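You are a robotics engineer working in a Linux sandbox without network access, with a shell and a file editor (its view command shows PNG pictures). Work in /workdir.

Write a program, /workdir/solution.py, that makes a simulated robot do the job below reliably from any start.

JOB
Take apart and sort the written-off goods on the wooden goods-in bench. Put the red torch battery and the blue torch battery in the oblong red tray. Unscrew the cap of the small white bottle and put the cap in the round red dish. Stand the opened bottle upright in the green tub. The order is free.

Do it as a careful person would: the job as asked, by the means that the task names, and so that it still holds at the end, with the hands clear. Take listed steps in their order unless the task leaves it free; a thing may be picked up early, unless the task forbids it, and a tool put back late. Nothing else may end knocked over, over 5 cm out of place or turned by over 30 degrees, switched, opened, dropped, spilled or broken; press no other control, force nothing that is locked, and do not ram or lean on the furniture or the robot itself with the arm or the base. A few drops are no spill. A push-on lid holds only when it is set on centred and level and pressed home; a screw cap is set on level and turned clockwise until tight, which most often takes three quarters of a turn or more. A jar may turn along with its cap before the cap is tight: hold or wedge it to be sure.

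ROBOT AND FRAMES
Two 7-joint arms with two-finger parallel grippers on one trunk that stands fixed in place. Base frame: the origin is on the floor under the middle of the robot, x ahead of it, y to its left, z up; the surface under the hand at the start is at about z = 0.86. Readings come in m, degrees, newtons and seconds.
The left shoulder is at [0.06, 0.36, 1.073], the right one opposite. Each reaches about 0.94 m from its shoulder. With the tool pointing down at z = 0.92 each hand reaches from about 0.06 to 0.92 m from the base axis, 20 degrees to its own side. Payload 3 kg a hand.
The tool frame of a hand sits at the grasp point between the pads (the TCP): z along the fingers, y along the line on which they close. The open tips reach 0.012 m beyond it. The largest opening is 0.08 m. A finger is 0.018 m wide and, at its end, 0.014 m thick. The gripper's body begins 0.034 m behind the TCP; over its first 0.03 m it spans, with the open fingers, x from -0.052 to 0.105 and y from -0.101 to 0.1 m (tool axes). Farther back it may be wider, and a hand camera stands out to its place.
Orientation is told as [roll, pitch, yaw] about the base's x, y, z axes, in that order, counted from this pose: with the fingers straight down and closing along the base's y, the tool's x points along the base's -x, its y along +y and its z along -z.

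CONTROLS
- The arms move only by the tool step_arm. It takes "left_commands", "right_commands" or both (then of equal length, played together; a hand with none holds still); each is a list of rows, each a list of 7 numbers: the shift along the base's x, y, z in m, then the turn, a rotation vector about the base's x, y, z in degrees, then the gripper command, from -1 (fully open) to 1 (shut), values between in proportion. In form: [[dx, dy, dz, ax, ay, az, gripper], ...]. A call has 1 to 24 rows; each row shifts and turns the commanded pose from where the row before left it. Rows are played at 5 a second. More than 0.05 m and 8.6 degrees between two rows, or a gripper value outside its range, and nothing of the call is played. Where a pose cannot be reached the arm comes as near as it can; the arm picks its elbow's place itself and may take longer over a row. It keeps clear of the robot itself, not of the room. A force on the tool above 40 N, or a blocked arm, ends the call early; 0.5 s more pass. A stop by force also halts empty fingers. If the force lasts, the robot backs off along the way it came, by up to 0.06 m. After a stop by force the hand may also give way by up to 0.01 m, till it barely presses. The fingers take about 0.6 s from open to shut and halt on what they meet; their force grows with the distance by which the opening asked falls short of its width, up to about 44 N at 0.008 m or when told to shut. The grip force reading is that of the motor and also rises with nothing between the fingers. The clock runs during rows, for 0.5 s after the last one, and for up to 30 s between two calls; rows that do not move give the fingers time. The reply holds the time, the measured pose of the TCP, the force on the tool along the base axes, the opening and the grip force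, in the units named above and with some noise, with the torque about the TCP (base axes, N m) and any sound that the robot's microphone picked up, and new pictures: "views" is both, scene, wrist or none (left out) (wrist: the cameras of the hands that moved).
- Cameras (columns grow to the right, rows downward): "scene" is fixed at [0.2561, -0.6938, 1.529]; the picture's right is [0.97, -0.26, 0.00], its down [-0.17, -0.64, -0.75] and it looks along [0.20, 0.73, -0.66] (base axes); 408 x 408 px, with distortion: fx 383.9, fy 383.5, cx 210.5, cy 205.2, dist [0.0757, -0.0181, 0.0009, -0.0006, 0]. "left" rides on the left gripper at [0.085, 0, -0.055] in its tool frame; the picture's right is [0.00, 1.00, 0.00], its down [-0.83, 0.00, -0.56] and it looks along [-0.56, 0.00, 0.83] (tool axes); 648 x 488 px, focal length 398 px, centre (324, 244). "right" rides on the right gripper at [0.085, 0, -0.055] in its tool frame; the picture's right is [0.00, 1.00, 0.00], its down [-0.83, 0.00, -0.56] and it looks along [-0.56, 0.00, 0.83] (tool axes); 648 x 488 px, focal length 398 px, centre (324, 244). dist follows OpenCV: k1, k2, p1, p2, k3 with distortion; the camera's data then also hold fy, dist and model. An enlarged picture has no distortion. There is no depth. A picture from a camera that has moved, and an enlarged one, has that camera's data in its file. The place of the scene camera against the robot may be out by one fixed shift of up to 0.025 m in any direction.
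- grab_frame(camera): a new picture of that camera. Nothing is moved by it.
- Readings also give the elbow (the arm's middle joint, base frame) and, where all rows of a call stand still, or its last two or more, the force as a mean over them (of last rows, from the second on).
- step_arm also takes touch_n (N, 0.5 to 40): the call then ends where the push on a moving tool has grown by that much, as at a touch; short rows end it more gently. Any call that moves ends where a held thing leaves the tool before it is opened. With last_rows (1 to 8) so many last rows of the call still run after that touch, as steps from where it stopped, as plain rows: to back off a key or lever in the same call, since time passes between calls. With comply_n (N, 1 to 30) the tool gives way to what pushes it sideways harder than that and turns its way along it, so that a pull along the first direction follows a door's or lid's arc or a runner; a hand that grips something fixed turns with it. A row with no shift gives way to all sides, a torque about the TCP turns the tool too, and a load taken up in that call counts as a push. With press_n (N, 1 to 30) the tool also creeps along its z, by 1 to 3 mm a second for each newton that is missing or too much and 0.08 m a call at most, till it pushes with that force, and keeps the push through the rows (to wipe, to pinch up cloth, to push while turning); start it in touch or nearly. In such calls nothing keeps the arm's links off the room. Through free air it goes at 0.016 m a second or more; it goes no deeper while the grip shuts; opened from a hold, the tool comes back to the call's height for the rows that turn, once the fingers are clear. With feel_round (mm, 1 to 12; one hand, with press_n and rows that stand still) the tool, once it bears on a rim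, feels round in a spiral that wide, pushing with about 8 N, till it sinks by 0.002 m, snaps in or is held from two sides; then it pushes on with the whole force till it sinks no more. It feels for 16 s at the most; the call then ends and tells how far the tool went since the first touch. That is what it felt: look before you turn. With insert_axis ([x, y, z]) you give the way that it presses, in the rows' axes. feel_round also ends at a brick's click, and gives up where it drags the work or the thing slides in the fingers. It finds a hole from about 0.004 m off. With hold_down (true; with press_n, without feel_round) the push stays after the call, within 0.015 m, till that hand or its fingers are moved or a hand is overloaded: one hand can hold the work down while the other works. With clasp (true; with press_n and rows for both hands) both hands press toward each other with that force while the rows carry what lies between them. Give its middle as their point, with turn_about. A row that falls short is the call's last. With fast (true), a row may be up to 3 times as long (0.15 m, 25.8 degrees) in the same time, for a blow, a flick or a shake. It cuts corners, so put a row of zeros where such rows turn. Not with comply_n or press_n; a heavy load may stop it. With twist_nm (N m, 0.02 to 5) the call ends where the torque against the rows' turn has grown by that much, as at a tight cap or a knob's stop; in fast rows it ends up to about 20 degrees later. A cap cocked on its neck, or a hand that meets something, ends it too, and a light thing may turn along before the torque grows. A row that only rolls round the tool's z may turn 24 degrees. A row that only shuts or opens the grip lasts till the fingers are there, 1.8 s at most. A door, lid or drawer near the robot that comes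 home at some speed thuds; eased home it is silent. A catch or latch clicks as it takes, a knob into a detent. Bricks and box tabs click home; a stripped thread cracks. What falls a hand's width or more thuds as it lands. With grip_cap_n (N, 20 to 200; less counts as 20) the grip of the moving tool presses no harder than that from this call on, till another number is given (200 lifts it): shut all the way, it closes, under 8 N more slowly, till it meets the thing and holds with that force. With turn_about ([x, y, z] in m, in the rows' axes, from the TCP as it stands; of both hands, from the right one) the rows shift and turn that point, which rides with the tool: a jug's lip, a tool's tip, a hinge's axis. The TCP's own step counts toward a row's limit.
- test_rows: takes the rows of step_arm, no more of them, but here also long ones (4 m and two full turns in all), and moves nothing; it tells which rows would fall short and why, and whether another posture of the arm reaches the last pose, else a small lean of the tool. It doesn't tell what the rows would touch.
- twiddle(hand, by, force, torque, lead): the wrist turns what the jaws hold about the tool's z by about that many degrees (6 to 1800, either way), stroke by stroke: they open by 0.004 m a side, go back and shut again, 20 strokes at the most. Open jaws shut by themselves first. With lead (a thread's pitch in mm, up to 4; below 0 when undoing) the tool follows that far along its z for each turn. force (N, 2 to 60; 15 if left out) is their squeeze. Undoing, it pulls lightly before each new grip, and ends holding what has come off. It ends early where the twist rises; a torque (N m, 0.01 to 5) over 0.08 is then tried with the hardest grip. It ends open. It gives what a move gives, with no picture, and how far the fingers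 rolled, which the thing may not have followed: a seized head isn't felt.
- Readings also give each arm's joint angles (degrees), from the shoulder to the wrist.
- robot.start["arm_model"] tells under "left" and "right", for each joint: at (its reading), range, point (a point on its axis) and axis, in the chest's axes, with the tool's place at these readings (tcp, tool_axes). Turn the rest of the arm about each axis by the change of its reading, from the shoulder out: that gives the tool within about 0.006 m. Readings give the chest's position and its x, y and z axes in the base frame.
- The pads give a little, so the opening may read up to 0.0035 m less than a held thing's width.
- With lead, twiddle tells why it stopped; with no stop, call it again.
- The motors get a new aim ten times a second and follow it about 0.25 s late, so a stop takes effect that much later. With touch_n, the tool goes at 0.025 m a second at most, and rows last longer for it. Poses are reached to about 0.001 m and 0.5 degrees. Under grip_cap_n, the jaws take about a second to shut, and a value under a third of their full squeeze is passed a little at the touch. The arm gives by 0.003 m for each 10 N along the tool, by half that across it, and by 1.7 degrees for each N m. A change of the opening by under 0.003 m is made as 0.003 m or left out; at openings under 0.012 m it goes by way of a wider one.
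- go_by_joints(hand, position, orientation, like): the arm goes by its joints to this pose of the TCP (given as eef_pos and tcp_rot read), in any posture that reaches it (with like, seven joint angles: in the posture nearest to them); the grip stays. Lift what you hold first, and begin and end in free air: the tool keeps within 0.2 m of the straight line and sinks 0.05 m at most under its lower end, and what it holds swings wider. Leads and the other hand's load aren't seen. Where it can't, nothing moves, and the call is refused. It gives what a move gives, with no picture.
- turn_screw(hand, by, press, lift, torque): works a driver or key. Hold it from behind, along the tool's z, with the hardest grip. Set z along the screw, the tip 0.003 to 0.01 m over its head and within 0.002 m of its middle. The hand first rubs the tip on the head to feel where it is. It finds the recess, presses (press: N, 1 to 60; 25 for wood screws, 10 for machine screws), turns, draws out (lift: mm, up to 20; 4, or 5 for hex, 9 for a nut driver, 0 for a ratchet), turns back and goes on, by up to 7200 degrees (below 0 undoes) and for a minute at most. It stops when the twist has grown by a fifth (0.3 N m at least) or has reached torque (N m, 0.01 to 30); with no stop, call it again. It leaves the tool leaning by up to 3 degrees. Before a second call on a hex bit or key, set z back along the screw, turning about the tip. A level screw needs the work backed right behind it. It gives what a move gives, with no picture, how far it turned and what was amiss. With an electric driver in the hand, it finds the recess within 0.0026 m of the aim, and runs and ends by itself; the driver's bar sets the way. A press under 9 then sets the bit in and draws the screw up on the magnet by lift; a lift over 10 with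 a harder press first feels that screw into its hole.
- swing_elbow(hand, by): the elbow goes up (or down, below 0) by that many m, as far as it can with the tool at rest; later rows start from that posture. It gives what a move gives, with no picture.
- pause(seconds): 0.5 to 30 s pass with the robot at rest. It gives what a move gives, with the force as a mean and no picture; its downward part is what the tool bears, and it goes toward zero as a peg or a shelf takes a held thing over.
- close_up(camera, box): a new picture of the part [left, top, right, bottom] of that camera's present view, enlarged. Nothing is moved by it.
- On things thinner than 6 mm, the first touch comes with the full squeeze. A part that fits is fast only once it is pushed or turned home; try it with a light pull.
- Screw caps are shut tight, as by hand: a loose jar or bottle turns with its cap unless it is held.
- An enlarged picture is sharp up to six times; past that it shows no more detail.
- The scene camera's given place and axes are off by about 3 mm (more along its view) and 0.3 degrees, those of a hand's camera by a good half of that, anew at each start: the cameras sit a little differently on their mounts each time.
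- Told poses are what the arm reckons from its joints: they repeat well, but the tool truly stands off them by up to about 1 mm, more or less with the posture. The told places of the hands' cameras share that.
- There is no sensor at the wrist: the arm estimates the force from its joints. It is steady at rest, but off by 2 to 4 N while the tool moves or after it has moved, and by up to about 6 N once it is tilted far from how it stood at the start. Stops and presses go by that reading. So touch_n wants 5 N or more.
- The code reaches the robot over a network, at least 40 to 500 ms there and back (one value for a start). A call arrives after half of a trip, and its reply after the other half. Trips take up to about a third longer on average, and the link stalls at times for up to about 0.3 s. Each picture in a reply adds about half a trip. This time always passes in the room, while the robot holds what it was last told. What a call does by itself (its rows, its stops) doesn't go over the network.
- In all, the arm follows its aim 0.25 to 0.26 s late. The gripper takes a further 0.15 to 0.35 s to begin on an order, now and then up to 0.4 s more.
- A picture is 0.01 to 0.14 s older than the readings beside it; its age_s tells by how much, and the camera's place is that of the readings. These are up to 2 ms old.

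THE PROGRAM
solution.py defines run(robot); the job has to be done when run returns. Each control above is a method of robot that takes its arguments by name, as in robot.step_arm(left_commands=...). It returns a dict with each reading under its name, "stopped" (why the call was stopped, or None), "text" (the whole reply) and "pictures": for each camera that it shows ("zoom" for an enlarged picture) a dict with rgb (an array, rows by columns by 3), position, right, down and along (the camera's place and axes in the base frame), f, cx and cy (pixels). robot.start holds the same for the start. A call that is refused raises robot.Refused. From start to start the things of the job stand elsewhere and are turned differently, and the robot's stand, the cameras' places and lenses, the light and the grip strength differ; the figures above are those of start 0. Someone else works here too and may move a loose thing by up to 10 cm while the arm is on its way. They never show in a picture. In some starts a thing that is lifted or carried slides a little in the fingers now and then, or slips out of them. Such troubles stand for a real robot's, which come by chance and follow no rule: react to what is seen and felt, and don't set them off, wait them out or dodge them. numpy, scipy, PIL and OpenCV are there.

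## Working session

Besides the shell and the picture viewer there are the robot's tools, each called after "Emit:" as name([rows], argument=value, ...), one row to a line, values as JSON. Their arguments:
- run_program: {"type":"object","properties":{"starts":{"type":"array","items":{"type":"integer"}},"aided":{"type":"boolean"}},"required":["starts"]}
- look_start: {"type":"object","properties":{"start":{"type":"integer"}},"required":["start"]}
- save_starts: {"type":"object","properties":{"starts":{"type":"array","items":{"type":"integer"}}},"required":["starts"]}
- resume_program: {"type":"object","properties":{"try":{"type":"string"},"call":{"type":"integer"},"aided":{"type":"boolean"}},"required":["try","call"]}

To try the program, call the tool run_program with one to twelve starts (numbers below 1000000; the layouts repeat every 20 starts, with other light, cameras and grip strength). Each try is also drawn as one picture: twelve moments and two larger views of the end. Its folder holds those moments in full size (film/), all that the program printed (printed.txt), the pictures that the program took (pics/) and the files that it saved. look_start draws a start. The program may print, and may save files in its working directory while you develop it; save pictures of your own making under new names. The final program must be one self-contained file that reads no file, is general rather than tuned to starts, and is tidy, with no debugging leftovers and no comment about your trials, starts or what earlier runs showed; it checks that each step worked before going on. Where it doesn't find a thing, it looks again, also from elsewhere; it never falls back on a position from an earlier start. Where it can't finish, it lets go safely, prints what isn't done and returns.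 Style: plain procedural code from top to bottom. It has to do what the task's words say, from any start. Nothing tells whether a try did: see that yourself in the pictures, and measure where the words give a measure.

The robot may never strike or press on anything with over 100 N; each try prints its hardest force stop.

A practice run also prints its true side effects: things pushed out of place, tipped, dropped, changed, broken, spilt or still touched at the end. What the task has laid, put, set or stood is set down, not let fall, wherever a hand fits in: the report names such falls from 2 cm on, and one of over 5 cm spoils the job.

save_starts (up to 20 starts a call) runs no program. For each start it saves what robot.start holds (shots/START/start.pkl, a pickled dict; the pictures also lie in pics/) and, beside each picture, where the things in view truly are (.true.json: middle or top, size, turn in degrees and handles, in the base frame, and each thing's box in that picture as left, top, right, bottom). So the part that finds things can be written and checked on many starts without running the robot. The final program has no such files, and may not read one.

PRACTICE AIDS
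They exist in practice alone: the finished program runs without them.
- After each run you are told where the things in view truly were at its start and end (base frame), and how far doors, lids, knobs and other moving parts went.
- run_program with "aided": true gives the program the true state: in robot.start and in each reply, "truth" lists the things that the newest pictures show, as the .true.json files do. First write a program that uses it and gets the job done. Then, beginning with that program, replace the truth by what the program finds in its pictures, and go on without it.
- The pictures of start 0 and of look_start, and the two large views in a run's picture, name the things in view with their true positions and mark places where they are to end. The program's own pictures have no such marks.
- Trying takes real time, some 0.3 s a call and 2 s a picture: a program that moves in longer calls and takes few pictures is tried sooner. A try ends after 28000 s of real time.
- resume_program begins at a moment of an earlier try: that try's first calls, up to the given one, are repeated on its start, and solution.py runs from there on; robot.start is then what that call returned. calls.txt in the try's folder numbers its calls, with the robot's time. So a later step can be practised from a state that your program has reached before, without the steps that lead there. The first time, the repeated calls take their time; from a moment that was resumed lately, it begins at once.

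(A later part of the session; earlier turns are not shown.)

View /workdir/v/m.png

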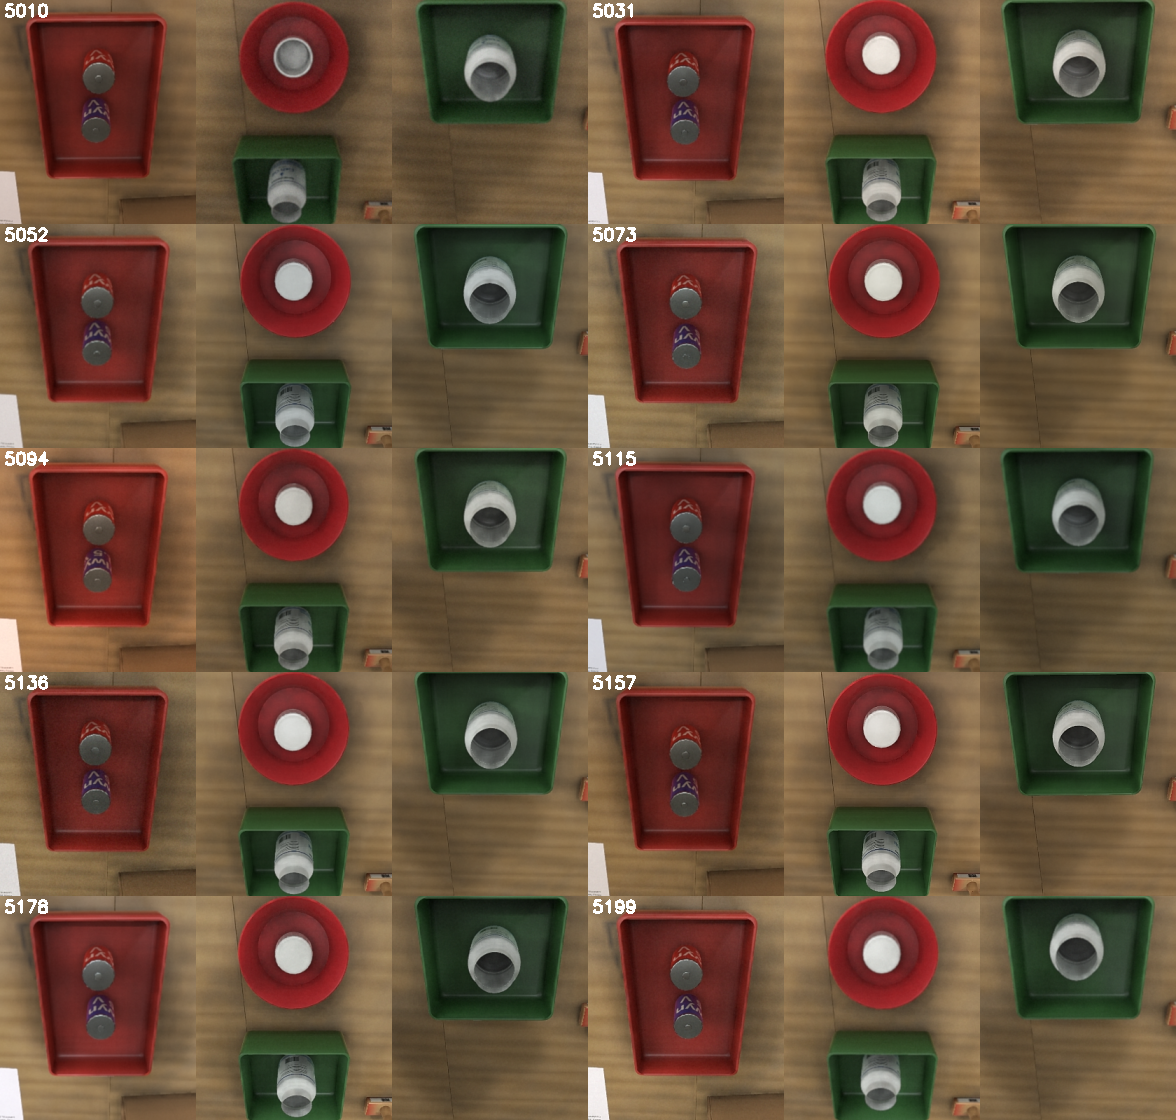

